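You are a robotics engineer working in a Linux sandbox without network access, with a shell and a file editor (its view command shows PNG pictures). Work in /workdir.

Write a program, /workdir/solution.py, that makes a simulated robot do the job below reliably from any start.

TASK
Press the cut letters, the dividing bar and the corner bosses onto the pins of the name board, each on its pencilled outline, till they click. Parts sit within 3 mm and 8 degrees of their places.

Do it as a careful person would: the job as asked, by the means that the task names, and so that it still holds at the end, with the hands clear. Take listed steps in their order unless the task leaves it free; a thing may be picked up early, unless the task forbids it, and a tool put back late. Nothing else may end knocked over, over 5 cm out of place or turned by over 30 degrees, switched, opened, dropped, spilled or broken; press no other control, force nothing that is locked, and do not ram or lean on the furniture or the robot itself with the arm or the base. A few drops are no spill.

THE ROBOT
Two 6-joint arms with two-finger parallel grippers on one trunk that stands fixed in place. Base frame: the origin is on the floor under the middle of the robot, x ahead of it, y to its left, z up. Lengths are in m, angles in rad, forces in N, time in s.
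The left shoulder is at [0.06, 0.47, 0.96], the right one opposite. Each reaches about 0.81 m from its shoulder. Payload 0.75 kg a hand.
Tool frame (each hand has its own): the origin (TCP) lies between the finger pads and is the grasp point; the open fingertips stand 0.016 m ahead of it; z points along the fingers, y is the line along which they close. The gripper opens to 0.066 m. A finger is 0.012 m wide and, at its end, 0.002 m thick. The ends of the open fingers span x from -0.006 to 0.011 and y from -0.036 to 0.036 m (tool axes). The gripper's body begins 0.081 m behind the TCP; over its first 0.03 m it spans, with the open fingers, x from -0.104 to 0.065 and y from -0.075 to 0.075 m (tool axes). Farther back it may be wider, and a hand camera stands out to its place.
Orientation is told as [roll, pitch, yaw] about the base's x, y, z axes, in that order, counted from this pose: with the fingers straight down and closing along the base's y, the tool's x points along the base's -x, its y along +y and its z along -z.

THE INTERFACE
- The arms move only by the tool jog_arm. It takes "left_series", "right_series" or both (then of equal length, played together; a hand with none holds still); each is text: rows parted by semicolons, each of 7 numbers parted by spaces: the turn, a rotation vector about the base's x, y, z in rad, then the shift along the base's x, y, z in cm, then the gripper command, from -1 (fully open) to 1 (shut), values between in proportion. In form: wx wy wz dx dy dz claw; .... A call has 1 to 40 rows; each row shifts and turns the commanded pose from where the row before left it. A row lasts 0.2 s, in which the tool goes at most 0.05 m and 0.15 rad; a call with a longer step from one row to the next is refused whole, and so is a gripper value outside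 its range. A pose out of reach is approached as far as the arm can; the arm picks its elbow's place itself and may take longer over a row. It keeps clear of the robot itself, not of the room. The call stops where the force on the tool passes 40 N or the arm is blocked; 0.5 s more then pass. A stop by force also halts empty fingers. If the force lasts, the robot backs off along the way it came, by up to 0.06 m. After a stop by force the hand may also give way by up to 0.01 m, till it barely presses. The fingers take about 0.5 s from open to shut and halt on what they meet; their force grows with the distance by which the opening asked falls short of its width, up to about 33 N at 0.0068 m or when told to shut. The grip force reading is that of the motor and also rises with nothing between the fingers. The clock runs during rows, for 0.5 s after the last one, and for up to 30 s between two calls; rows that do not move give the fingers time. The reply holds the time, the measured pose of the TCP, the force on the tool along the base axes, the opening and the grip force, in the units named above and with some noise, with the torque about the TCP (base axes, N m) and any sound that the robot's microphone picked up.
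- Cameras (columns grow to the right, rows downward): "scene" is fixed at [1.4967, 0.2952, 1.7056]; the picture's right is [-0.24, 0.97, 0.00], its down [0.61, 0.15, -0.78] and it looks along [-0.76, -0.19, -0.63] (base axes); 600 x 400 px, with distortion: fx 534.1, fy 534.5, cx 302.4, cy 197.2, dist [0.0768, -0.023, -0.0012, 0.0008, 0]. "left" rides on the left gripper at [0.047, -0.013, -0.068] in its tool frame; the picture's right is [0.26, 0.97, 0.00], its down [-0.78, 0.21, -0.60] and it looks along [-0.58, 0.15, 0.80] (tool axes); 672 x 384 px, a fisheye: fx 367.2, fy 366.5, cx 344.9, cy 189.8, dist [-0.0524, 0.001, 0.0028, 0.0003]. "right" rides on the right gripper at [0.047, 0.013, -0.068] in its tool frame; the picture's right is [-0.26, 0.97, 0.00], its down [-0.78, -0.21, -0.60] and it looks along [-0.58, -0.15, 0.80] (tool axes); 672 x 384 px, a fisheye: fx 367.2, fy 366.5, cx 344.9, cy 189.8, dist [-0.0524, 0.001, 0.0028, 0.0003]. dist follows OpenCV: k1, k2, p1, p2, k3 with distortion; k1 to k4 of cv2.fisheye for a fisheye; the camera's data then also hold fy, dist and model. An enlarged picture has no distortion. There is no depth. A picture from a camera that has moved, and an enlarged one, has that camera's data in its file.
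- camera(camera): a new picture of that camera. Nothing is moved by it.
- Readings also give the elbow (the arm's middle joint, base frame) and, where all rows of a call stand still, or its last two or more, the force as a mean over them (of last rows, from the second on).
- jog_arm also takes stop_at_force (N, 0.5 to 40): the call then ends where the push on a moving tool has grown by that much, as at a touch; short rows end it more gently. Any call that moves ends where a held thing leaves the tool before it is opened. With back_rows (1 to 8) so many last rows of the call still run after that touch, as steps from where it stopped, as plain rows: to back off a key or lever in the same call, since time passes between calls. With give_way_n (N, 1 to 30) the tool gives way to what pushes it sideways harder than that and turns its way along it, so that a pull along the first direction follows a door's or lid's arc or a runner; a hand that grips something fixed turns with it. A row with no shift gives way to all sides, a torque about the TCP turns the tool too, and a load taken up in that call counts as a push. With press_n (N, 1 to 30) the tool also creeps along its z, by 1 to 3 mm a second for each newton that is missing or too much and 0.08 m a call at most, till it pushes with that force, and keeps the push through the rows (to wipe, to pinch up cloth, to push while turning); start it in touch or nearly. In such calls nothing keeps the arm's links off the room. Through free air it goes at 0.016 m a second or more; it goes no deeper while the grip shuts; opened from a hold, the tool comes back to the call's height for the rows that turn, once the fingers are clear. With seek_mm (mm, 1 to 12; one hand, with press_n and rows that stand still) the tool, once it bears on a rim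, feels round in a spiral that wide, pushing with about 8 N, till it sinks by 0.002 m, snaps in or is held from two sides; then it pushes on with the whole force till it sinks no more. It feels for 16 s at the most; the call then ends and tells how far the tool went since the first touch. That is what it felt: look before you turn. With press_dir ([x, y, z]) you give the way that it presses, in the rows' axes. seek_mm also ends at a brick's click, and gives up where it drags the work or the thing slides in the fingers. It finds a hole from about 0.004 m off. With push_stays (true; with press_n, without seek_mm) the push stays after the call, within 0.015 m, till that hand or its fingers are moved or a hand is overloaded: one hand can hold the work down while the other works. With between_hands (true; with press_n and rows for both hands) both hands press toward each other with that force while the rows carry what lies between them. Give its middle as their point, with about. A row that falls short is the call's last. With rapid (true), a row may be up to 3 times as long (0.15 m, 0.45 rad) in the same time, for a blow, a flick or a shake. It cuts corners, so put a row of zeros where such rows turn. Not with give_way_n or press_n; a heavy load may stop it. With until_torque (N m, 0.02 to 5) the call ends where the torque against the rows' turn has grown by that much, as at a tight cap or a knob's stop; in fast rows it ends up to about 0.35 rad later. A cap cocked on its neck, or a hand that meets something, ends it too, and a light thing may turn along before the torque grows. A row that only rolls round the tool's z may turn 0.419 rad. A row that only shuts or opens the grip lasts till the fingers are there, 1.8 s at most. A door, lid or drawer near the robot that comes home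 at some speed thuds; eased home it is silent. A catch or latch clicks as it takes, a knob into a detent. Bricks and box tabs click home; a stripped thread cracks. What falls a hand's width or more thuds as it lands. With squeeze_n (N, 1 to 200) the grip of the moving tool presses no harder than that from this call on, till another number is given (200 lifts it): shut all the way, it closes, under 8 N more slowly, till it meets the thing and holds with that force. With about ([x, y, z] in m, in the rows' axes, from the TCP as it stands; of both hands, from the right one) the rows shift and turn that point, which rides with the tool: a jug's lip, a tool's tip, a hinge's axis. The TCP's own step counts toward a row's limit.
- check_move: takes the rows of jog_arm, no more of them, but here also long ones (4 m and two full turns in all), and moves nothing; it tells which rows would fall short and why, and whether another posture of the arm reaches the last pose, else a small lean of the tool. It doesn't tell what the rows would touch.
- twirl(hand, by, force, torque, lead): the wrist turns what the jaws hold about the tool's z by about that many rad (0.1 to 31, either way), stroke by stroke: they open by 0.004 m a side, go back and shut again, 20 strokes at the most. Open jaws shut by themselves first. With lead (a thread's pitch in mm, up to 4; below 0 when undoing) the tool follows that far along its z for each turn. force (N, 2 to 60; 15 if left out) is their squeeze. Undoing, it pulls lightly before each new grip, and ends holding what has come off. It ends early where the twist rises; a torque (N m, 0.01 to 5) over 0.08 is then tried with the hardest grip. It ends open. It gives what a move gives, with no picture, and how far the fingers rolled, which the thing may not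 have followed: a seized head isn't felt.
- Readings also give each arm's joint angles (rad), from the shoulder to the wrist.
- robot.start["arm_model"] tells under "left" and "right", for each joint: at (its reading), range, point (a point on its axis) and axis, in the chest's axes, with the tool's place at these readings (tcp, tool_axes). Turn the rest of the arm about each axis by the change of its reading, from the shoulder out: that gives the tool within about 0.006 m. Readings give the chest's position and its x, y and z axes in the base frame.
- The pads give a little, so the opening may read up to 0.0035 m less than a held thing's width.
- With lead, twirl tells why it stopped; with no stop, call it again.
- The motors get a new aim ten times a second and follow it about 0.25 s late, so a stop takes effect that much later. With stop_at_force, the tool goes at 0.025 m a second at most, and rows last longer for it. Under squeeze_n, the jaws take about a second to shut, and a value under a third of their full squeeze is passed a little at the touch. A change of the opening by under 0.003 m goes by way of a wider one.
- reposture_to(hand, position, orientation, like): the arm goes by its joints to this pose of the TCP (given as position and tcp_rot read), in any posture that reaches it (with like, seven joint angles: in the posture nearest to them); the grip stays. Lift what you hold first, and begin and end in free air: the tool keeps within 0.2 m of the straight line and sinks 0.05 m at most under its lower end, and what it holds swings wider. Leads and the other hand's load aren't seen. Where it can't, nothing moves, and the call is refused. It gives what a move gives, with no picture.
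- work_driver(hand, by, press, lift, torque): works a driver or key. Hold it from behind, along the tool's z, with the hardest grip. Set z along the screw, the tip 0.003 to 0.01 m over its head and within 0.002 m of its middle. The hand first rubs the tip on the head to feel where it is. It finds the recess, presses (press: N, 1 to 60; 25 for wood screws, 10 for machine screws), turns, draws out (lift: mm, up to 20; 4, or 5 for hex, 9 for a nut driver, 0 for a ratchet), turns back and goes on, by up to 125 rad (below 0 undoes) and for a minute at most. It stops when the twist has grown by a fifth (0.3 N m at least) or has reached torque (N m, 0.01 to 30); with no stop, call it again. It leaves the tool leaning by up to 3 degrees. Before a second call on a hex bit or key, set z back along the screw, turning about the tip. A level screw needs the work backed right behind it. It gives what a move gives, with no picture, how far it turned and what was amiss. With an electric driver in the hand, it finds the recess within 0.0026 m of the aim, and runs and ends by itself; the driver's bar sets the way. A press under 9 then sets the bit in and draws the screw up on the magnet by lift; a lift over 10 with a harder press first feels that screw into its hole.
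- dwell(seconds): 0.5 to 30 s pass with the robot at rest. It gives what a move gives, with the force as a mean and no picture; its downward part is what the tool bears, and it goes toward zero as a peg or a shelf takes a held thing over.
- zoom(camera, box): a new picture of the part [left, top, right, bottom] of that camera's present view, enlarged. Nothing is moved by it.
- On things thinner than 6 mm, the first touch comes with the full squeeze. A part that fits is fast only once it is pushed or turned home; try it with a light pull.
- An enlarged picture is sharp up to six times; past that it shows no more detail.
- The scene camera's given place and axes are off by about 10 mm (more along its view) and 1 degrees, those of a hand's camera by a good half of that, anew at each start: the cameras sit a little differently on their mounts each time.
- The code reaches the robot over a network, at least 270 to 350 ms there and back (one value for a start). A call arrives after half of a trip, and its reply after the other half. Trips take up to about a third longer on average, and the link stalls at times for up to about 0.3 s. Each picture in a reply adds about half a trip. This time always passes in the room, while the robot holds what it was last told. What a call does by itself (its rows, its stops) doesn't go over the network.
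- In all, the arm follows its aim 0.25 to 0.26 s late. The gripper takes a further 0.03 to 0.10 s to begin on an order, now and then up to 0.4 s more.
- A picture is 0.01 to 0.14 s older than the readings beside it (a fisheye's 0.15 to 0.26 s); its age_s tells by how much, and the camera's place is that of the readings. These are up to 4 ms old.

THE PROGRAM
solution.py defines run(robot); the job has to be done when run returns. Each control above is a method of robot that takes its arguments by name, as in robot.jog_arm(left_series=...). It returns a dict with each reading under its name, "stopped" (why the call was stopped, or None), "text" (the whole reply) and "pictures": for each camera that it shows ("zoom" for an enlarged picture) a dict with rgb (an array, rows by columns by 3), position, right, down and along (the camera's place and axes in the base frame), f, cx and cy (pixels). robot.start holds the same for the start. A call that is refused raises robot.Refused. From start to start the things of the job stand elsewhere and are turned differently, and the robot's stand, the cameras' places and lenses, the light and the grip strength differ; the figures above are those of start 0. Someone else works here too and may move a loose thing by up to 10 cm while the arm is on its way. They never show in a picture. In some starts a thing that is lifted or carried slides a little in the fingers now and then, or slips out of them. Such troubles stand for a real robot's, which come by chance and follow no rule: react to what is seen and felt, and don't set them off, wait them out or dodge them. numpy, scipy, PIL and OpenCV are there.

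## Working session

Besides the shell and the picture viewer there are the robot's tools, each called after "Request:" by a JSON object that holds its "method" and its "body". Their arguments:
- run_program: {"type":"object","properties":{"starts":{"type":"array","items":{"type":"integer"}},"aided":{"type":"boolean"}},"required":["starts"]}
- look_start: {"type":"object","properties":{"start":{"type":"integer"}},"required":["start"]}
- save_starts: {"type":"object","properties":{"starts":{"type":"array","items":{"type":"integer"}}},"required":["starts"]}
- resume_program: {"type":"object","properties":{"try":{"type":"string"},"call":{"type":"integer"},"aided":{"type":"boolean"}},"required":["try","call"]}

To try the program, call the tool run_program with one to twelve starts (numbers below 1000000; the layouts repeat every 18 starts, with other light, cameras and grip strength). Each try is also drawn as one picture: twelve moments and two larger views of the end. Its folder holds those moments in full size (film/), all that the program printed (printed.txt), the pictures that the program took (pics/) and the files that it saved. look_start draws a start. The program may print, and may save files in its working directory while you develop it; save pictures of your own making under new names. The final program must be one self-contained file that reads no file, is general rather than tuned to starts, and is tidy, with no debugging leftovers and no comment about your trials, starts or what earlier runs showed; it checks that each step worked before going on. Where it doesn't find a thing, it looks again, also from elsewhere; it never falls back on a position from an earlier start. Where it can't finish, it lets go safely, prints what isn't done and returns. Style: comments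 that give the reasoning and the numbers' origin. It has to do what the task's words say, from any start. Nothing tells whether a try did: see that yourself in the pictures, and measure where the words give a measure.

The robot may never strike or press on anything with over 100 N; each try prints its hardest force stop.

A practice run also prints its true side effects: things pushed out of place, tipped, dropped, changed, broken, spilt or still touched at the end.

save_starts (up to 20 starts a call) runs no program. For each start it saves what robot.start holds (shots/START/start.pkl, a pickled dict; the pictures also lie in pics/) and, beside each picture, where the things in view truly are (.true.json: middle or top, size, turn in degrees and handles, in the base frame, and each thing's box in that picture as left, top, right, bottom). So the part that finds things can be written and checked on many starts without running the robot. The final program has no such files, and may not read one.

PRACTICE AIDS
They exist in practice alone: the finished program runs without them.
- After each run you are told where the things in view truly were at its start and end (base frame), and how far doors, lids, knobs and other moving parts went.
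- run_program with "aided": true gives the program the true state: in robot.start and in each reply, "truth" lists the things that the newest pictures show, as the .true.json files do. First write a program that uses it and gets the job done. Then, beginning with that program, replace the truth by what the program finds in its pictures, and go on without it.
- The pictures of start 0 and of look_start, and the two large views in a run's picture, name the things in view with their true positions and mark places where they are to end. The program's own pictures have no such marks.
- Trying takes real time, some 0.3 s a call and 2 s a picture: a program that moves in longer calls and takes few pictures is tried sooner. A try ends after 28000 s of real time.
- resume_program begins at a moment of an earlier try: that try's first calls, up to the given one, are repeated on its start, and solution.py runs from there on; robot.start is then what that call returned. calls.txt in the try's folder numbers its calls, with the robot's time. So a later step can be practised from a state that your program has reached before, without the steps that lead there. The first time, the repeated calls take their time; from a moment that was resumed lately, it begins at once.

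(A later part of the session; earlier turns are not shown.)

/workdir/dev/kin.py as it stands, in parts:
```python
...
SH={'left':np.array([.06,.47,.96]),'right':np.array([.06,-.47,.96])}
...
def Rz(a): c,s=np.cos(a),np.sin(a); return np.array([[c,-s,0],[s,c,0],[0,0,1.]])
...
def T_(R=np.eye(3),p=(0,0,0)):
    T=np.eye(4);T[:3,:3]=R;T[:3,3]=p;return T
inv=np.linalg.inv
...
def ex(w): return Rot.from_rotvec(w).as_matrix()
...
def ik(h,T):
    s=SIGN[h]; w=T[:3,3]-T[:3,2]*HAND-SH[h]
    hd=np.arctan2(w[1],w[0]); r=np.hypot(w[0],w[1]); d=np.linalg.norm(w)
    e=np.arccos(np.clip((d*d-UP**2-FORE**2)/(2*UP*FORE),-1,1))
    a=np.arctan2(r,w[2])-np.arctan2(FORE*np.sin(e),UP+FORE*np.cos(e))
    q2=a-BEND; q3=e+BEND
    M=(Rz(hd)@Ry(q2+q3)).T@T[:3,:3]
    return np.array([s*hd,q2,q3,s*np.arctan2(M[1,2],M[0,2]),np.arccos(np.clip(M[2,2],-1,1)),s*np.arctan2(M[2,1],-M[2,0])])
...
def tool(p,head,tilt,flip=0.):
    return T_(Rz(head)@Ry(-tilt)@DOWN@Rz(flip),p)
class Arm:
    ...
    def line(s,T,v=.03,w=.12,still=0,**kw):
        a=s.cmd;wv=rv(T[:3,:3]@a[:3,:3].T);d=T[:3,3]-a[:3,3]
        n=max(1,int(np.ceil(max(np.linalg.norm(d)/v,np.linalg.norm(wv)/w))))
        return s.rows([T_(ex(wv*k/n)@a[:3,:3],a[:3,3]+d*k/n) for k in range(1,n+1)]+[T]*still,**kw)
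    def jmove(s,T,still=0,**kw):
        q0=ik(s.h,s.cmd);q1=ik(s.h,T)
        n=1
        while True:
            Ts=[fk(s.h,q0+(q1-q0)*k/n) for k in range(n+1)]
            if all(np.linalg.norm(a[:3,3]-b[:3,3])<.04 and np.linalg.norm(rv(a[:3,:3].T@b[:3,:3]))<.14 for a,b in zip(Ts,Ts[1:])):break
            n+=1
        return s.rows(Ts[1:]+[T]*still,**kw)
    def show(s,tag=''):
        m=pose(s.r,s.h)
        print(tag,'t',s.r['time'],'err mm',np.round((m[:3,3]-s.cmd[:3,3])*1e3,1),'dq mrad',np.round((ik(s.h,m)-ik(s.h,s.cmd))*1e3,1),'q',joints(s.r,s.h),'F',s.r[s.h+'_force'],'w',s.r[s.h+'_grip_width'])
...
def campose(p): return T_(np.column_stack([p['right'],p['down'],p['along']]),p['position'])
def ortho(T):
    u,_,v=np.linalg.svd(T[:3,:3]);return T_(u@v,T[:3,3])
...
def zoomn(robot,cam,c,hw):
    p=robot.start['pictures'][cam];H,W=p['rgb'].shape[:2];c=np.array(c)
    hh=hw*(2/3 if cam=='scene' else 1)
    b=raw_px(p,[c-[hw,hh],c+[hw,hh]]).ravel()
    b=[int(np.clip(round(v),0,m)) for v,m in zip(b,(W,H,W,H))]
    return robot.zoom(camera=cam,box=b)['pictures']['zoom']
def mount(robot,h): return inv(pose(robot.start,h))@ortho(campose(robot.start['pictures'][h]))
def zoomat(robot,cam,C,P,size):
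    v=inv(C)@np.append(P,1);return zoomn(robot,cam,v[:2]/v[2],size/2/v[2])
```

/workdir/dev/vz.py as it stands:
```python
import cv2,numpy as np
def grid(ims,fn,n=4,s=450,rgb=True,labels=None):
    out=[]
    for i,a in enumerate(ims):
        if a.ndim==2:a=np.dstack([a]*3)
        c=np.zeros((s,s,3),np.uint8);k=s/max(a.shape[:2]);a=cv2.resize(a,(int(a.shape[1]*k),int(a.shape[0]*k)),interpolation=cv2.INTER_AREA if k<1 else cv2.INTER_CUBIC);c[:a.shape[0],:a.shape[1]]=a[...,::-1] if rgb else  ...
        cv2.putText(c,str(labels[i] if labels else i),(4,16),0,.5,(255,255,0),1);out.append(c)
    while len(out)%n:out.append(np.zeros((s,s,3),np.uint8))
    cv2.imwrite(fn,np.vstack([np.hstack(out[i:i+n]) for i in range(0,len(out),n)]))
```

View /workdir/v/a.png

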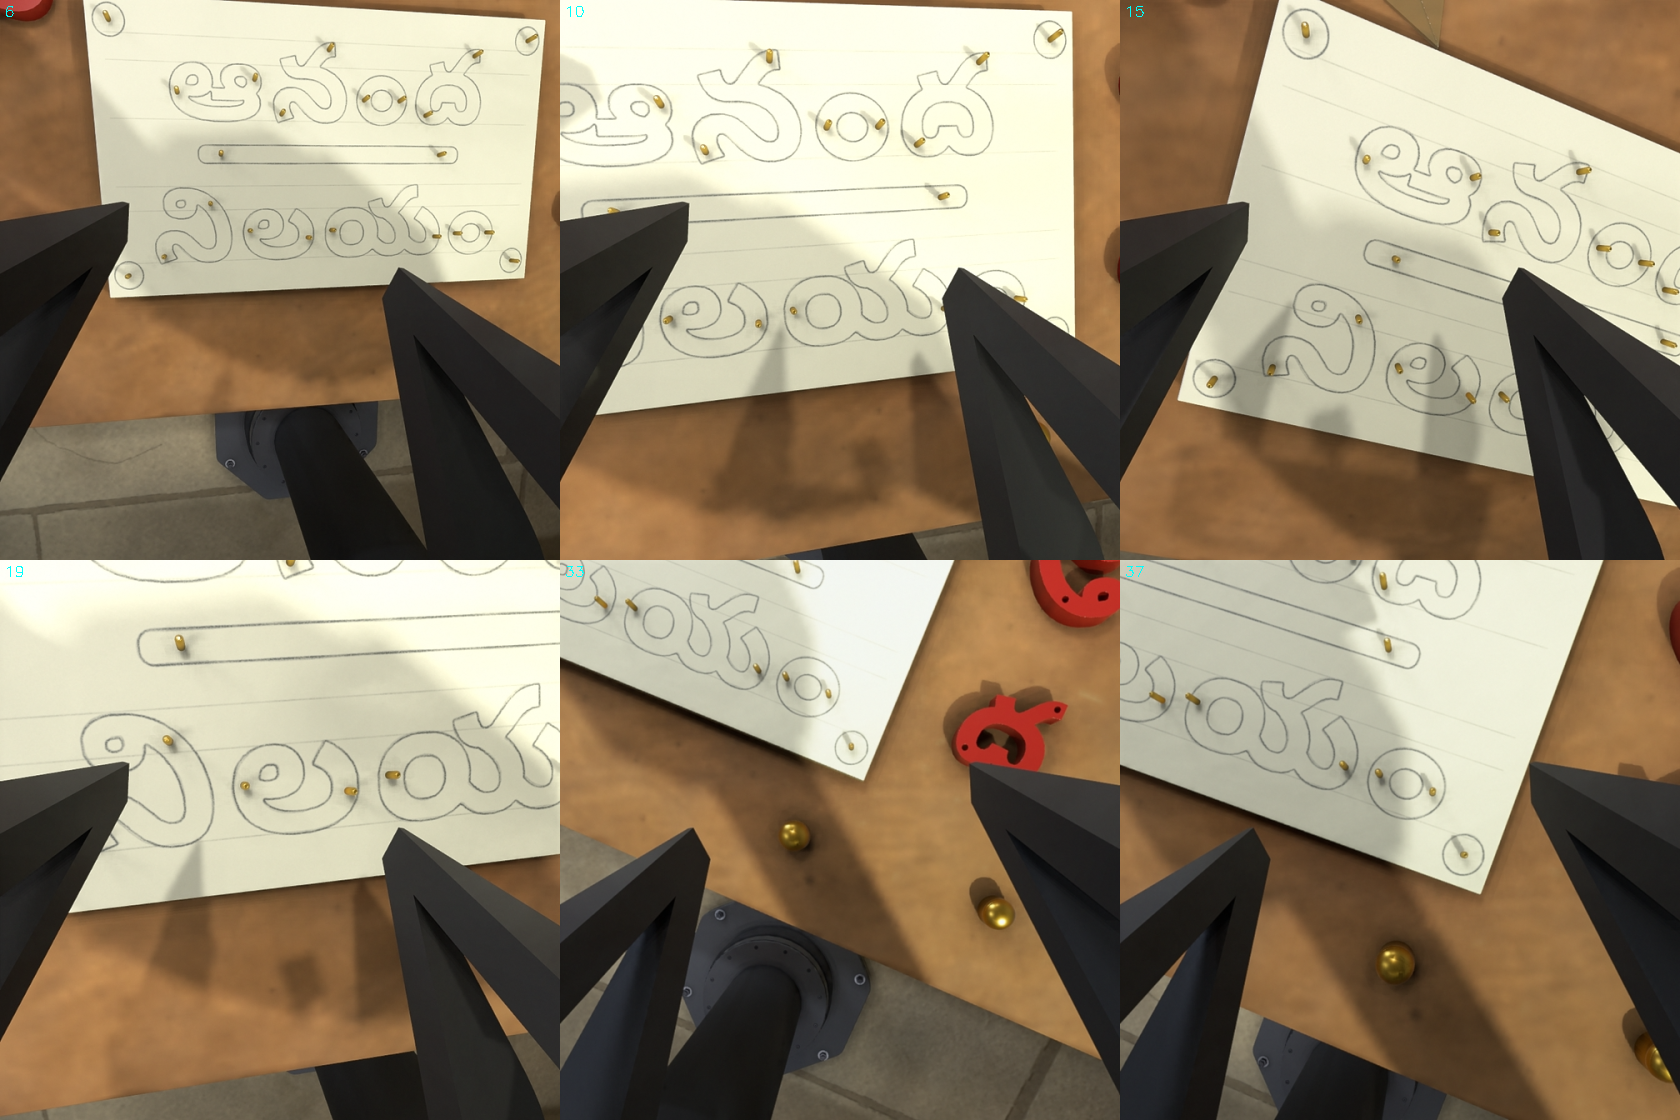

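```bash
cd /workdir/dev; cat > mb.py <<'E'
from kin import *; from vz import *
from scipy.optimize import least_squares
from scipy import ndimage as ni
np.set_printoptions(suppress=True,linewidth=200,precision=3)
D=pickle.load(open('../runs/004_start1/D.pkl','rb'))
def K(p): return np.array([[p['f'],0,p['cx']],[0,p['f'],p['cy']],[0,0,1.]])
def proj(p,T,P):
    c=P@T[:3,:3].T+T[:3,3];return c[...,:2]/c[...,2:]*p['f']+[p['cx'],p['cy']]
def upd(T,x): return T@T_(ex(x[:3]),x[3:6])
def samp(img,uv): return cv2.remap(img,uv[...,0].astype(np.float32),uv[...,1].astype(np.float32),cv2.INTER_LINEAR,borderMode=cv2.BORDER_CONSTANT,borderValue=np.nan if img.ndim==2 else (np.nan,)*3)
def rect(p,T,S=4,z=0,hw=.17,hh=.105):
    xs=np.arange(-hw,hw,1e-3/S);ys=np.arange(hh,-hh,-1e-3/S);X,Y=np.meshgrid(xs,ys)
    return samp(p['rgb'].astype(np.float32),proj(p,T,np.dstack([X,Y,X*0+z])))
E
cat > m1.py <<'E'
from mb import *
p=D[6]['pic']
c=np.array([[111,297],[524,277],[545,20],[83,-8]])*1.2
O=np.array([[-.16,-.095,0],[.16,-.095,0],[.16,.095,0],[-.16,.095,0]])
ok,r,t=cv2.solvePnP(O,c,K(p),None);T=T_(ex(r.ravel()),t.ravel())
s=np.linspace(.03,.97,60)[:,None]
P=np.vstack([O[i]*(1-s)+O[(i+1)%4]*s for i in range(4)]);N=np.repeat([[0,-1,0],[1,0,0],[0,1,0],[-1,0,0.]],60,0)
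for it in range(4):
    M=[]
    for k in (6,7,8,9):
        p=D[k]['pic'];b=p['rgb'][...,2].astype(np.float32)
        u=proj(p,T,P);n=proj(p,T,P+N*1e-3)-u;tt=proj(p,T,P+np.cross(N,[0,0,1])*1e-3)-u;tt/=np.linalg.norm(tt,axis=1)[:,None]
        n-=tt*(n*tt).sum(1)[:,None];n/=np.linalg.norm(n,axis=1)[:,None]
        o=np.arange(-12,12.01,.25);v=samp(b,u[:,None]+n[:,None]*o[:,None]);g=-ni.gaussian_filter1d(v,3,order=1,axis=1)*4
        ok=np.isfinite(g).all(1);g=np.nan_to_num(g);j=g.argmax(1);ok&=(g.max(1)>20)&(v[:,0]>130)
        M.append((p,P[ok],(u+n*o[j][:,None])[ok],n[ok]))
    f=lambda x:np.concatenate([((proj(p,upd(T,x),P_)-u)*n).sum(1) for p,P_,u,n in M])
    r=least_squares(f,np.zeros(6),loss='cauchy',f_scale=.5);T=upd(T,r.x);print(len(r.fun),np.median(abs(r.fun)),np.percentile(abs(r.fun),90))
print(inv(T))
Tb=T_(Rz(np.radians(-89)),[.564,.143,.752]);print(inv(Tb)@campose(D[6]['pic']))
pickle.dump(T,open('T6.pkl','wb'))
ims=[rect(D[k]['pic'],T,5) for k in(6,7,8,9)]
a=ims[0]
for b in ims[1:]:a=np.where(np.isfinite(b),b,a)
cv2.imwrite('../v/a.png',np.nan_to_num(a)[...,::-1])
E
python3 m1.py
```

```text
385 0.21969450555686684 0.46598738027543446
383 0.24202326041692596 0.5131959362709482
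383 0.2456249346534234 0.5014786212527619
383 0.2488236459042283 0.5016123238816211
[[ 0.987 -0.05   0.156 -0.095]
 [-0.024 -0.986 -0.166 -0.05 ]
 [ 0.162  0.161 -0.974  0.287]
 [ 0.     0.     0.     1.   ]]
[[ 0.993 -0.064  0.102 -0.089]
 [-0.047 -0.986 -0.159 -0.053]
 [ 0.111  0.153 -0.982  0.283]
 [ 0.     0.     0.     1.   ]][ WARN:0@0.950] global loadsave.cpp:1063 imwrite_ Unsupported depth image for selected encoder is fallbacked to CV_8U.
```

View /workdir/v/a.png

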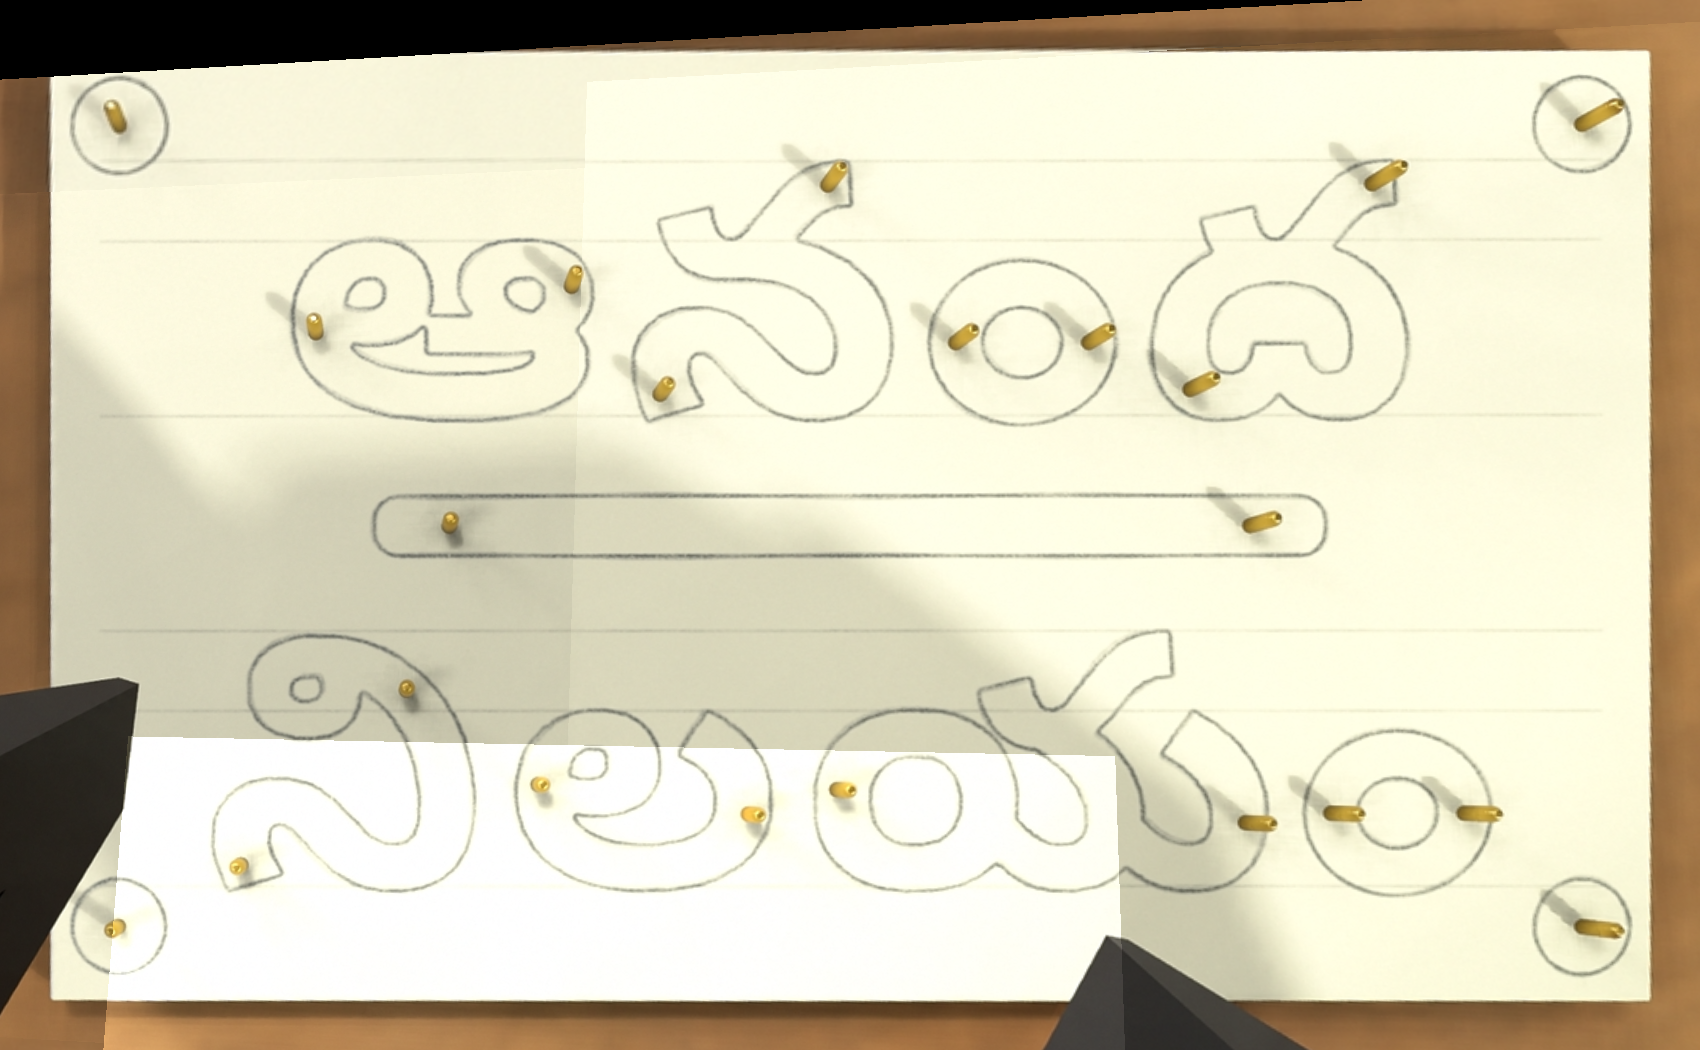

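```bash
cd /workdir/dev; cat > m2.py <<'E'
from mb import *
T6=pickle.load(open('T6.pkl','rb'))
def ridge(im,S):
    g=im[...,0]+im[...,1];ok=np.isfinite(g);g=np.nan_to_num(g,nan=0).astype(np.float32)
    k=cv2.getStructuringElement(cv2.MORPH_ELLIPSE,(int(2*S)|1,)*2)
    bg=cv2.morphologyEx(g,cv2.MORPH_CLOSE,k);r=(bg-g)/(bg+1)
    bad=~ok|(np.nan_to_num(im[...,2])<.62*np.nan_to_num(im[...,0]))|(bg<220)
    bad=cv2.dilate(bad.astype(np.uint8),k)>0
    r[bad]=np.nan;return r
Tb=T_(Rz(np.radians(-89)),[.564,.143,.752])
groups=[[6,7,8,9],[10,11,12,13],[15,16,17,18],[19,20,21,22],[33,34,35,36],[37,38,39,40]]
pics=[[D[k]['pic'] for k in g] for g in groups]
import json
sc=[]
for i in (1,3,4,5):
    j=json.load(open(f'../runs/002_start1/pics/00{i}_zoom.json'));j['rgb']=cv2.imread(f'../runs/002_start1/pics/00{i}_zoom.png')[...,::-1].copy();sc.append(j)
pics.append(sc)
S=2
ref=np.nan_to_num(ridge(rect(pics[0][0],T6,S),S))
Ts=[T6]
for g in pics[1:]:
    p=g[0];T=inv(ortho(campose(p)))@Tb
    # coarse: shift and turn in the plane
    r=np.nan_to_num(ridge(rect(p,T,S,hw=.21,hh=.145),S));best=(-1,)
    for a in np.radians(np.arange(-6,6.1,1)):
      for sc_ in (.96,.98,1,1.02,1.04):
        M=cv2.getRotationMatrix2D((ref.shape[1]/2,ref.shape[0]/2),np.degrees(a),sc_)
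        c=cv2.matchTemplate(cv2.GaussianBlur(r,(0,0),2),cv2.GaussianBlur(cv2.warpAffine(ref,M,ref.shape[::-1]),(0,0),2),cv2.TM_CCORR)
        _,m,_,l=cv2.minMaxLoc(c)
        if m>best[0]:best=(m,a,l)
    m,a,l=best;T=T@T_(Rz(a),[(l[0]-40*S)/S*1e-3,-(l[1]-40*S)/S*1e-3,0])
    ys,xs=np.nonzero(ref>.12);P=np.c_[-.17+xs*1e-3/S,.105-ys*1e-3/S,xs*0]
    for sig in (3,1.5,.7):
        rr=np.nan_to_num(ridge(rect(p,T,S),S));rr=cv2.GaussianBlur(rr,(0,0),sig*S);T0=T.copy();H=inv(K(p)@T0[:3][:,[0,1,3]])
        def f(x):
            u=proj(p,upd(T0,x*1e-3*np.array([10,10,10,1,1,1])),P);w=np.c_[u,u[:,0]*0+1]@H.T;w=w[:,:2]/w[:,2:]
            return -ni.map_coordinates(rr,[(.105-w[:,1])*S*1e3,(w[:,0]+.17)*S*1e3],order=1).mean()*1e3
        from scipy.optimize import minimize
        o=minimize(f,np.zeros(6),method='Powell',options=dict(xtol=1e-2,ftol=1e-5));T=upd(T0,o.x*1e-3*np.array([10,10,10,1,1,1]))
    print(best,o.fun);Ts.append(T)
pickle.dump((pics,Ts),open('views.pkl','wb'))
S=5
st=np.array([ridge(rect(p,T,S),S) for g,T in zip(pics[:6],Ts) for p in g])
m=np.nanmedian(st,0);np.save('tex.npy',m)
cv2.imwrite('../v/a.png',np.clip(255-np.nan_to_num(m)*700,0,255).astype(np.uint8))
E
python3 m2.py 2>&1 | grep -v -i warn
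```

```text
  m=np.nanmedian(st,0);np.save('tex.npy',m)
(169.7257843017578, np.float64(-0.03490658503988659), (77, 83)) -96.82255
(150.8133087158203, np.float64(-0.03490658503988659), (72, 87)) -87.774445
(112.22250366210938, np.float64(-0.03490658503988659), (76, 95)) -66.64983
(73.1028060913086, np.float64(-0.017453292519943295), (74, 92)) -36.15317
(111.7691421508789, np.float64(-0.017453292519943295), (79, 92)) -56.209167
(204.09591674804688, np.float64(0.017453292519943295), (49, 123)) -102.397095
```

View /workdir/v/a.png

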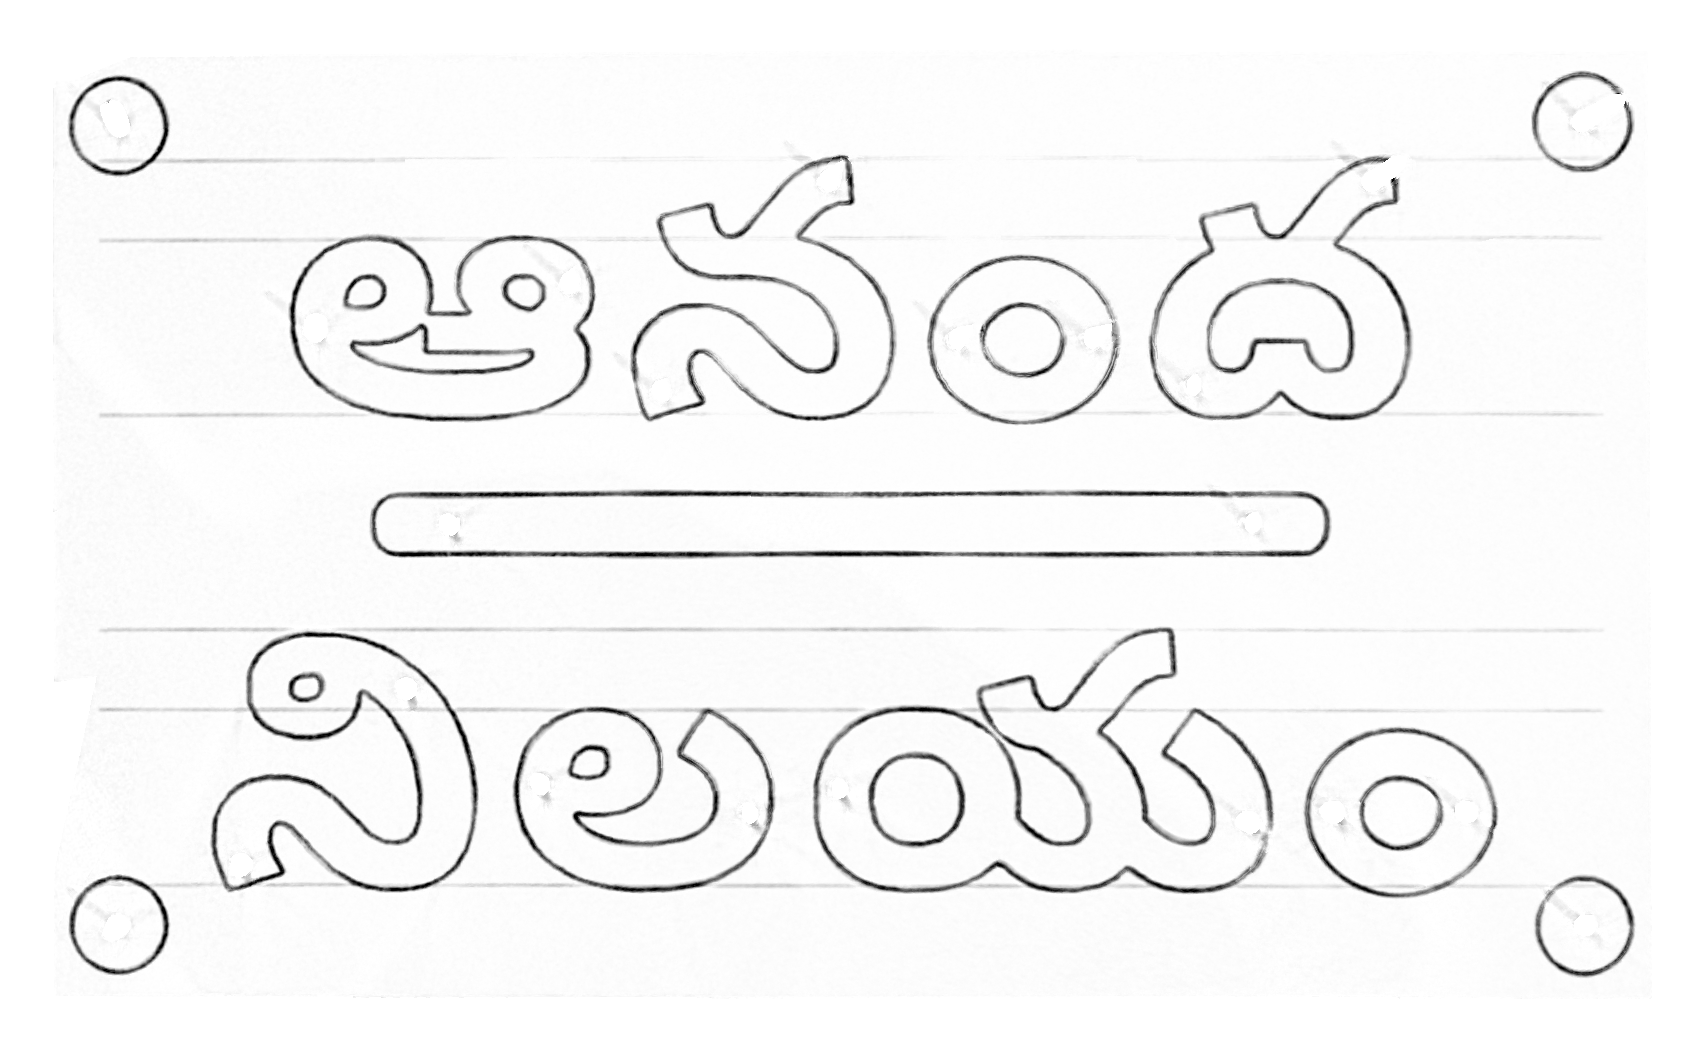

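```bash
cd /workdir/dev; cat > m3.py <<'E'
from mb import *
m=np.nan_to_num(np.load('tex.npy')).astype(np.float32);S=5
cv2.polylines(m,[np.array([[1380,159],[1393,157],[1397,180],[1397,200]])],False,.3,2)
pics,Ts=pickle.load(open('views.pkl','rb'))
th=(cv2.GaussianBlur(m,(0,0),1)>.075)
lab,n=ni.label(~th)
seeds=[(450,395),(860,340),(1020,280),(1280,262),(445,800),(640,865),(915,865),(1400,755)]
d,idx=ni.distance_transform_edt(lab==0,return_indices=True);full=lab[idx[0],idx[1]]
def resample(c,step):
    c=np.vstack([c,c[:1]]);s=np.r_[0,np.cumsum(np.linalg.norm(np.diff(c,axis=0),axis=1))];t=np.linspace(0,s[-1],int(s[-1]/step),endpoint=False)
    return np.c_[np.interp(t,s,c[:,0]),np.interp(t,s,c[:,1])]
def normals(c):
    t=np.roll(c,-1,0)-np.roll(c,1,0);t/=np.linalg.norm(t,axis=1)[:,None];return np.c_[t[:,1],-t[:,0]]
L=[]
for x,y in seeds:
    k=lab[y,x];mk=(full==k)&(ni.distance_transform_edt(lab!=k)<4.5)
    mk=ni.binary_closing(mk,iterations=1)
    cs,hi=cv2.findContours(mk.astype(np.uint8),cv2.RETR_CCOMP,cv2.CHAIN_APPROX_NONE);loops=[]
    for c,h in zip(cs,hi[0]):
        if cv2.contourArea(c)<300:continue
        c=c[:,0].astype(float);c=np.c_[-170+c[:,0]/S,105-c[:,1]/S];c=ni.gaussian_filter1d(c,1.5,axis=0,mode='wrap')
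        a=cv2.contourArea(c.astype(np.float32),True)
        if (a>0)!=(h[3]<0):c=c[::-1]
        loops.append(resample(c,.6))
    loops.sort(key=lambda c:-len(c));L.append(loops);print([len(c) for c in loops])
a=np.linspace(0,2*np.pi,80,endpoint=False)
fixed=[np.c_[sx*146+9.5*np.cos(a),sy*80+9.5*np.sin(a)] for sx in(-1,1) for sy in(-1,1)]
xs=np.arange(-88,88.1,1.);fixP=np.vstack(fixed+[np.c_[xs,xs*0+6],np.c_[xs,xs*0-6]]);fixN=np.vstack([normals(c) for c in fixed]+[np.c_[xs*0,xs*0+1]]*2)
O=np.array([[-160,-95],[160,-95],[160,95],[-160,95.]]);s=np.linspace(.03,.97,80)[:,None]
EP=np.vstack([O[i]*(1-s)+O[(i+1)%4]*s for i in range(4)]);EN=np.repeat([[0,-1],[1,0],[0,1],[-1,0.]],80,0)
V=[[p,T.copy()] for g,T in zip(pics,Ts) for p in g]
def z3(P):return np.concatenate([P,P[...,:1]*0],-1)*1e-3
def meas(p,T,P,N,R,edge=False):
    o=np.arange(-R-1,R+1.001,.05);v=samp(p['rgb'].astype(np.float32),proj(p,T,z3(P[:,None]+N[:,None]*o[:,None])))
    ok=np.isfinite(v).all((1,2));v=np.nan_to_num(v)
    if edge:
        g=-ni.gaussian_filter1d(v[...,2],5,order=1,axis=1)*20;ok&=(g.max(1)>50)&(v[:,0,2]>130)&(v[:,-1,0]>50)&(v[:,-1,2]<.7*v[:,-1,0])
    else:
        y=v[...,:2].sum(2);g=ni.gaussian_filter1d(y,6,order=2,axis=1)*400/(y.max(1)[:,None]+1);ok&=(v[...,2]>.7*v[...,0]).all(1)&(y.min(1)>120)&(g.max(1)>.25)
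    g[:,:20]=0;g[:,-20:]=0;j=g.argmax(1);ok&=(j>20)&(j<len(o)-21)
    return o[j],ok
for it in range(14):
    allc=[c for l in L for c in l];P=np.vstack(allc);N=np.vstack([normals(c) for c in allc]);offs=[];R=1.2 if it<3 else .7;st=[];fx=[]
    for v in V:
        p,T=v;PP=np.vstack([P,fixP]);NN=np.vstack([N,fixN]);o,ok=meas(p,T,PP,NN,R);o2,ok2=meas(p,T,EP,EN,R,True)
        w=np.r_[np.ones(len(P)),np.ones(len(fixP))*2,np.ones(len(EP))*1.5]
        PP=np.vstack([PP,EP]);NN=np.vstack([NN,EN]);o=np.r_[o,o2];ok=np.r_[ok,ok2]
        if ok.sum()<250:continue
        u=proj(p,T,z3(PP+NN*o[:,None]))[ok];uh=np.c_[u,u[:,0]*0+1]
        def res(x):
            w_=uh@inv(K(p)@upd(T,x)[:3][:,[0,1,3]]).T;return ((w_[:,:2]/w_[:,2:]*1e3-PP[ok])*NN[ok]).sum(1)
        r=least_squares(lambda x:res(x)*w[ok],np.zeros(6),loss='cauchy',f_scale=.15,x_scale=[.01]*3+[.001]*3);e=np.full(len(PP),np.nan);e[ok]=res(r.x);v[1]=upd(T,r.x)
        offs.append(e[:len(P)]);fx.append(e[len(P):]);st.append(np.nanmedian(abs(e)))
    off=np.nan_to_num(np.nanmedian(offs,0));i=0
    for l in L:
        for k,c in enumerate(l):
            l[k]=resample(c+normals(c)*ni.gaussian_filter1d(off[i:i+len(c)],.6,mode='wrap')[:,None],.6) if it<6 else c+normals(c)*ni.gaussian_filter1d(off[i:i+len(c)],.6,mode='wrap')[:,None];i+=len(c)
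    f=np.nanmedian(fx,0)
    print(it,np.mean(st),np.abs(off).mean(),'circ',[round(np.nanmean(f[k*80:k*80+80]),2) for k in range(4)],'edges',[round(np.nanmean(f[-320:][k*80:k*80+80]),2) for k in range(4)])
for l in L:print(l[0].min(0),l[0].max(0),np.ptp(l[0],axis=0))
pickle.dump((L,V),open('model1.pkl','wb'))
E
python3 m3.py 2>&1 | grep -v -i -e warn -e nanm
```

```text
[314, 132, 37, 37]
[482]
[1828, 663, 484, 462, 365, 334, 316, 185, 99, 99, 99, 96, 79]
[333, 143]
[460, 30]
[364, 37]
[1828, 663, 484, 462, 365, 334, 316, 185, 99, 99, 99, 96, 79]
[183, 78]
0 0.10040641353720732 0.07222387232594533 circ [np.float64(-0.05), np.float64(0.0), np.float64(-0.03), np.float64(-0.04)] edges [np.float64(-0.06), np.float64(0.49), np.float64(0.27), np.float64(0.07)]
1 0.038352709800583265 0.020198176191238672 circ [np.float64(-0.06), np.float64(0.01), np.float64(-0.02), np.float64(-0.03)] edges [np.float64(-0.07), np.float64(0.47), np.float64(0.26), np.float64(0.12)]
2 0.03157126535031375 0.013362480523203114 circ [np.float64(-0.06), np.float64(0.01), np.float64(-0.02), np.float64(-0.03)] edges [np.float64(-0.07), np.float64(0.44), np.float64(0.24), np.float64(0.15)]
3 0.026443341395269066 0.00978034954968025 circ [np.float64(-0.06), np.float64(0.01), np.float64(0.0), np.float64(-0.01)] edges [np.float64(-0.07), np.float64(0.32), np.float64(0.19), np.float64(0.16)]
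4 0.025696777399321753 0.008442542204231195 circ [np.float64(-0.06), np.float64(0.01), np.float64(-0.0), np.float64(-0.01)] edges [np.float64(-0.06), np.float64(0.28), np.float64(0.19), np.float64(0.16)]
5 0.024160066432492317 0.008204325243394994 circ [np.float64(-0.06), np.float64(0.01), np.float64(-0.01), np.float64(-0.02)] edges [np.float64(-0.06), np.float64(0.25), np.float64(0.19), np.float64(0.16)]
6 0.024353666024622713 0.007728934171410772 circ [np.float64(-0.06), np.float64(0.01), np.float64(-0.02), np.float64(-0.03)] edges [np.float64(-0.05), np.float64(0.23), np.float64(0.18), np.float64(0.16)]
7 0.023899111306664753 0.007318303203138398 circ [np.float64(-0.06), np.float64(0.01), np.float64(-0.03), np.float64(-0.03)] edges [np.float64(-0.05), np.float64(0.21), np.float64(0.17), np.float64(0.15)]
8 0.0232034938498251 0.007102200395759584 circ [np.float64(-0.05), np.float64(0.01), np.float64(-0.03), np.float64(-0.03)] edges [np.float64(-0.04), np.float64(0.13), np.float64(0.16), np.float64(0.14)]
9 0.022377954995444996 0.006902762998572725 circ [np.float64(-0.05), np.float64(0.01), np.float64(-0.03), np.float64(-0.03)] edges [np.float64(-0.04), np.float64(0.11), np.float64(0.15), np.float64(0.14)]
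10 0.02175659389386715 0.006622629135794132 circ [np.float64(-0.05), np.float64(0.01), np.float64(-0.04), np.float64(-0.03)] edges [np.float64(-0.04), np.float64(0.09), np.float64(0.14), np.float64(0.13)]
11 0.02114739129656164 0.006247177733804854 circ [np.float64(-0.05), np.float64(0.01), np.float64(-0.04), np.float64(-0.03)] edges [np.float64(-0.04), np.float64(0.07), np.float64(0.13), np.float64(0.13)]
12 0.020133529169651783 0.005814324125720819 circ [np.float64(-0.05), np.float64(0.01), np.float64(-0.04), np.float64(-0.03)] edges [np.float64(-0.03), np.float64(0.05), np.float64(0.11), np.float64(0.12)]
13 0.01910102941999656 0.005296685674273167 circ [np.float64(-0.05), np.float64(0.01), np.float64(-0.04), np.float64(-0.03)] edges [np.float64(-0.03), np.float64(0.04), np.float64(0.1), np.float64(0.11)]
[-111.688   21.126] [-51.374  57.336] [60.314 36.21 ]
[-43.204  21.118] [ 8.525 73.2  ] [51.73  52.081]
[-169.8   -105.061] [169.6 104.8] [339.4   209.861]
[60.532 21.134] [111.491  73.101] [50.959 51.967]
[-127.456  -73.021] [-74.945 -21.976] [52.511 51.045]
[-66.706 -72.986] [-15.654 -36.91 ] [51.051 36.076]
[-169.8   -105.061] [169.6 104.8] [339.4   209.861]
[ 90.95  -73.867] [128.154 -41.006] [37.204 32.861]
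```

```bash
cd /workdir/dev; python3 - <<'E'
s=open('m3.py').read()
s=s.replace("pics,Ts=","""cv2.ellipse(m,(1023,340),(93,82),0,0,360,.3,2);cv2.ellipse(m,(1023,340),(40,35),0,0,360,.3,2)
cv2.polylines(m,[np.array([[1271,800],[1270,822],[1265,845]]),np.array([[985,724],[1003,738],[1022,746]]),np.array([[1003,738],[1014,765],[1019,790]])],False,.3,2)
pics,Ts=""").replace('range(14)','range(24)').replace("    print(it,","    if it%6==5:print(it,")
open('m3.py','w').write(s)
E
python3 m3.py 2>&1 | grep -v -i -e warn -e nanm | sed 's/np.float64//g'
cat > m4.py <<'E'
from mb import *
L,V=pickle.load(open('model1.pkl','rb'))
px=[(316,330),(572,284),(662,392),(830,183),(957,340),(1090,340),(1192,388),(1374,182),(240,866),(407,690),(540,785),(748,815),(837,790),(1246,823),(1332,813),(1465,813),(450,525),(1250,525),(120,125),(1580,125),(120,925),(1580,925)]
pins=np.array([[-170+x/5,105-y/5,0] for x,y in px])*1e-3
# pin sides: at heights 2..6 mm, find both flanks of the brass shaft
out=[];prof=[]
for P in pins:
    for it in range(3):
        A=[];b=[];wd=[]
        for p,T in V:
            C=inv(T)[:3,3];v=P-C;hv=np.hypot(*v[:2])
            if hv/abs(v[2])<.25:continue
            n=np.array([-v[1],v[0],0])/hv;o=np.arange(-4,4.01,.05)
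            Q=P+n*o[:,None,None]*1e-3+np.array([0,0,1e-3])*np.arange(2,6.1,.5)[None,:,None]
            im=samp(p['rgb'].astype(np.float32),proj(p,T,Q))
            if not np.isfinite(im).all():continue
            y=(im[...,0]-im[...,2]).mean(1);bg=(y[:15].mean()+y[-15:].mean())/2
            if y.max()<70 or bg>45 or im[:10,:,0].mean()<120 or im[-10:,:,0].mean()<120:continue
            y=im[...,2].mean(1);g=ni.gaussian_filter1d(y,3,order=1);l,r=o[g[:80].argmin()],o[80+g[80:].argmax()]
            A.append(n[:2]);b.append((l+r)/2);wd.append(r-l)
        r=least_squares(lambda x:np.array(A)@x-b,np.zeros(2),loss='cauchy',f_scale=.1);P=P+np.r_[r.x,0]*1e-3
    print(P[:2]*1e3,len(A),np.round(np.median(abs(r.fun)),3),np.median(wd),np.linalg.svd(A)[1]);out.append(P)
pickle.dump(np.array(out),open('pins.pkl','wb'))
# pin profile from the scene camera
ims=[]
for p,T in V[-3:]:
  for P in out:
    C=inv(T)[:3,3];v=P-C;n=np.array([-v[1],v[0],0])/np.hypot(*v[:2])
    Q=P+n*np.arange(-4,4.01,.05)[None,:,None]*1e-3+np.array([0,0,1e-3])*np.arange(13,-3,-.05)[:,None,None]
    im=samp(p['rgb'].astype(np.float32),proj(p,T,Q))
    if np.isfinite(im).all():ims.append(im)
a=np.median(ims,0).astype(np.uint8)
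for z in range(0,13):cv2.line(a,(0,(13-z)*20),(15 if z%3 else 30,(13-z)*20),(255,0,0))
c=np.full((1050,1700,3),255,np.uint8)
for l in L:
    for k in l:cv2.polylines(c,[np.c_[(k[:,0]+170)*5,(105-k[:,1])*5].astype(np.int32)],True,(0,0,0))
for P in out:cv2.circle(c,(int((P[0]+.17)*5000),int((.105-P[1])*5000)),8,(0,0,255))
c[400:400+a.shape[0],20:20+a.shape[1]]=a[...,::-1]
cv2.imwrite('../v/a.png',cv2.resize(c,None,fx=.8,fy=.8,interpolation=cv2.INTER_AREA))
E
python3 m4.py
```

```text
[314, 132, 37, 37]
[482]
[183, 79]
[333, 143]
[460, 30]
[364, 37]
[567, 103, 96]
[183, 78]
5 0.026538625468698104 0.012984466390921556 circ [(-0.06), (0.01), (-0.04), (-0.04)] edges [(-0.07), (-0.01), (0.05), (0.01)]
11 0.016515486374465958 0.004983177223379099 circ [(-0.06), (-0.0), (-0.02), (-0.04)] edges [(-0.06), (-0.07), (-0.02), (-0.04)]
17 0.015342720682536948 0.0022374123427076993 circ [(-0.06), (-0.01), (-0.02), (-0.04)] edges [(-0.07), (-0.09), (-0.05), (-0.07)]
23 0.013215521655378398 0.0012381916525398017 circ [(-0.06), (-0.01), (-0.02), (-0.04)] edges [(-0.08), (-0.1), (-0.06), (-0.09)]
[-111.475   21.041] [-51.238  57.181] [60.237 36.139]
[-43.102  21.024] [ 8.527 72.969] [51.629 51.945]
[16.007 20.14 ] [53.135 53.07 ] [37.129 32.93 ]
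[60.422 21.023] [111.313  72.904] [50.891 51.88 ]
[-127.254  -72.998] [-74.785 -21.985] [52.47  51.013]
[-66.547 -72.959] [-15.602 -36.911] [50.944 36.048]
[ -6.761 -73.043] [ 83.406 -21.064] [90.167 51.979]
[ 90.774 -73.842] [127.887 -40.99 ] [37.113 32.853]
[-106.857   38.692] 4 0.013 3.074999999999989 [1.659 1.117]
[-55.715  47.911] 8 0.0 3.099999999999989 [2.398 1.5  ]
[-37.757  26.331] 9 0.0 3.099999999999989 [2.551 1.579]
[-4.259 68.129] 8 0.012 3.099999999999989 [2.641 1.012]
[21.251 36.552] 11 0.0 3.099999999999989 [3.198 0.88 ]
[47.772 36.555] 9 0.002 3.099999999999989 [2.936 0.617]
[68.028 27.184] 10 0.013 3.099999999999989 [2.937 1.172]
[104.306  68.263] 7 0.002 3.099999999999989 [2.642 0.139]
[-121.742  -67.801] 2 0.0 3.0249999999999893 [1.282 0.598]
[-88.701 -32.827] 3 0.0 3.099999999999989 [1.414 1.   ]
[-62.115 -51.611] 4 0.007 3.124999999999989 [1.524 1.296]
[-20.093 -57.516] 12 0.054 3.0249999999999893 [3.326 0.968]
[ -2.393 -52.658] 12 0.025 3.124999999999989 [3.253 1.191]
[ 79.049 -59.327] 8 0.005 3.099999999999989 [2.48 1.36]
[ 96.032 -57.427] 6 0.0 3.099999999999989 [2.03  1.371]
[122.555 -57.418] 7 0.053 3.099999999999989 [2.029 1.698]
[-80.158  -0.044] 3 0.012 3.099999999999989 [1.512 0.846]
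[79.958 -0.042] 12 0.013 3.099999999999989 [2.771 2.079]
[-146.197   79.986] 4 0.037 3.124999999999989 [1.466 1.361]
[146.103  80.084] 6 0.004 3.099999999999989 [2.443 0.176]
[-146.196  -80.108] 2 0.0 3.074999999999989 [1.347 0.431]
[145.924 -80.104] 4 0.025 3.124999999999989 [1.77 0.93]
```

View /workdir/v/a.png

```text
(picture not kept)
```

```bash
cd /workdir/dev
cat > e3.py <<'E'
def run(robot):
    np.set_printoptions(suppress=True,linewidth=200)
    t0=time.time()
    tr=robot.start['truth'];D=[];rng=np.random.default_rng(1)
    S=ortho(campose(robot.start['pictures']['scene']))
    B=np.array(tr[0]['centre'])
    for h,s in (('left',1),('right',-1)):
        a=Arm(robot,h);M=mount(robot,h)
        def snap(tag,pic):
            D.append(dict(tag=tag,h=h,r={k:v for k,v in a.r.items() if k not in('truth','text')},cmd=a.cmd.copy(),pic=pic))
        def head(p): return np.arctan2(p[1]-SH[h][1],p[0]-SH[h][0])
        p=B+[-.02,s*.02,.09]
        T=tool(p,head(p)+s*.3,np.radians(38),np.pi)
        a.jmove(T,still=3)
        for g in(-1,-.4,.2,.6):
            a.g=g;a.line(a.cmd,still=5);snap('finger',zoomn(robot,h,(0,0),.6))
        a.g=-1
        n=0
        while n<22:
            p=B+[rng.uniform(-.08,.06),rng.uniform(-.16,.16),rng.uniform(.05,.1)]
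            T=tool(p,head(p)+rng.uniform(-2.6,2.6)*(1 if n%3==0 else .4),np.radians(rng.uniform(10,40)),np.pi)
            q=ik(h,T)
            if np.linalg.norm(T[:3,3]-T[:3,2]*HAND-SH[h])>.595 or abs(q[5])>2.95 or not .3<q[4]<2.1 or abs(q[3])>2.8:continue
            n+=1
            up=a.cmd.copy();up[2,3]=.9
            if abs(q[5]-ik(h,a.cmd)[5])>1:
                a.jmove(up);up=T.copy();up[2,3]=.9;up[:2,3]+=(SH[h]-up[:3,3])[:2]*.05;a.jmove(up)
            a.jmove(T,still=4);snap('pose',zoomn(robot,h,(0,-.15),.7))
        a.jmove(tool((.33,s*.4,1.0),0,0))
    for t in tr:
        if 'boss' in t['name']:snap('boss',zoomat(robot,'scene',S,np.array(t['centre']),.12))
    snap('sboard',zoomat(robot,'scene',S,B,.42))
    # is the board loose? touch its top near the edge and drag
    h='left';a=Arm(robot,h);a.r=robot.dwell(seconds=.5);a.cmd=tool((.33,.4,1.0),0,0);a.g=1
    p=B+[-.03,.185,.06];a.jmove(tool(p,-.5,.1),still=2);a.show()
    p[2]=.762;a.line(tool(p,-.5,.1),v=.01,still=2);a.show()
    for k in range(6):
        p[1]-=.008;r=a.line(tool(p,-.5,.1),still=1);a.show();print(r['truth'][0])
    p[1]+=.03;a.line(tool(p,-.5,.1));p[2]+=.1;a.line(tool(p,-.5,.1))
    pickle.dump(D,open('D.pkl','wb'));print('real',time.time()-t0,len(D))
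E
cat kin.py e3.py > ../solution.py
```

```text
(no output)
```

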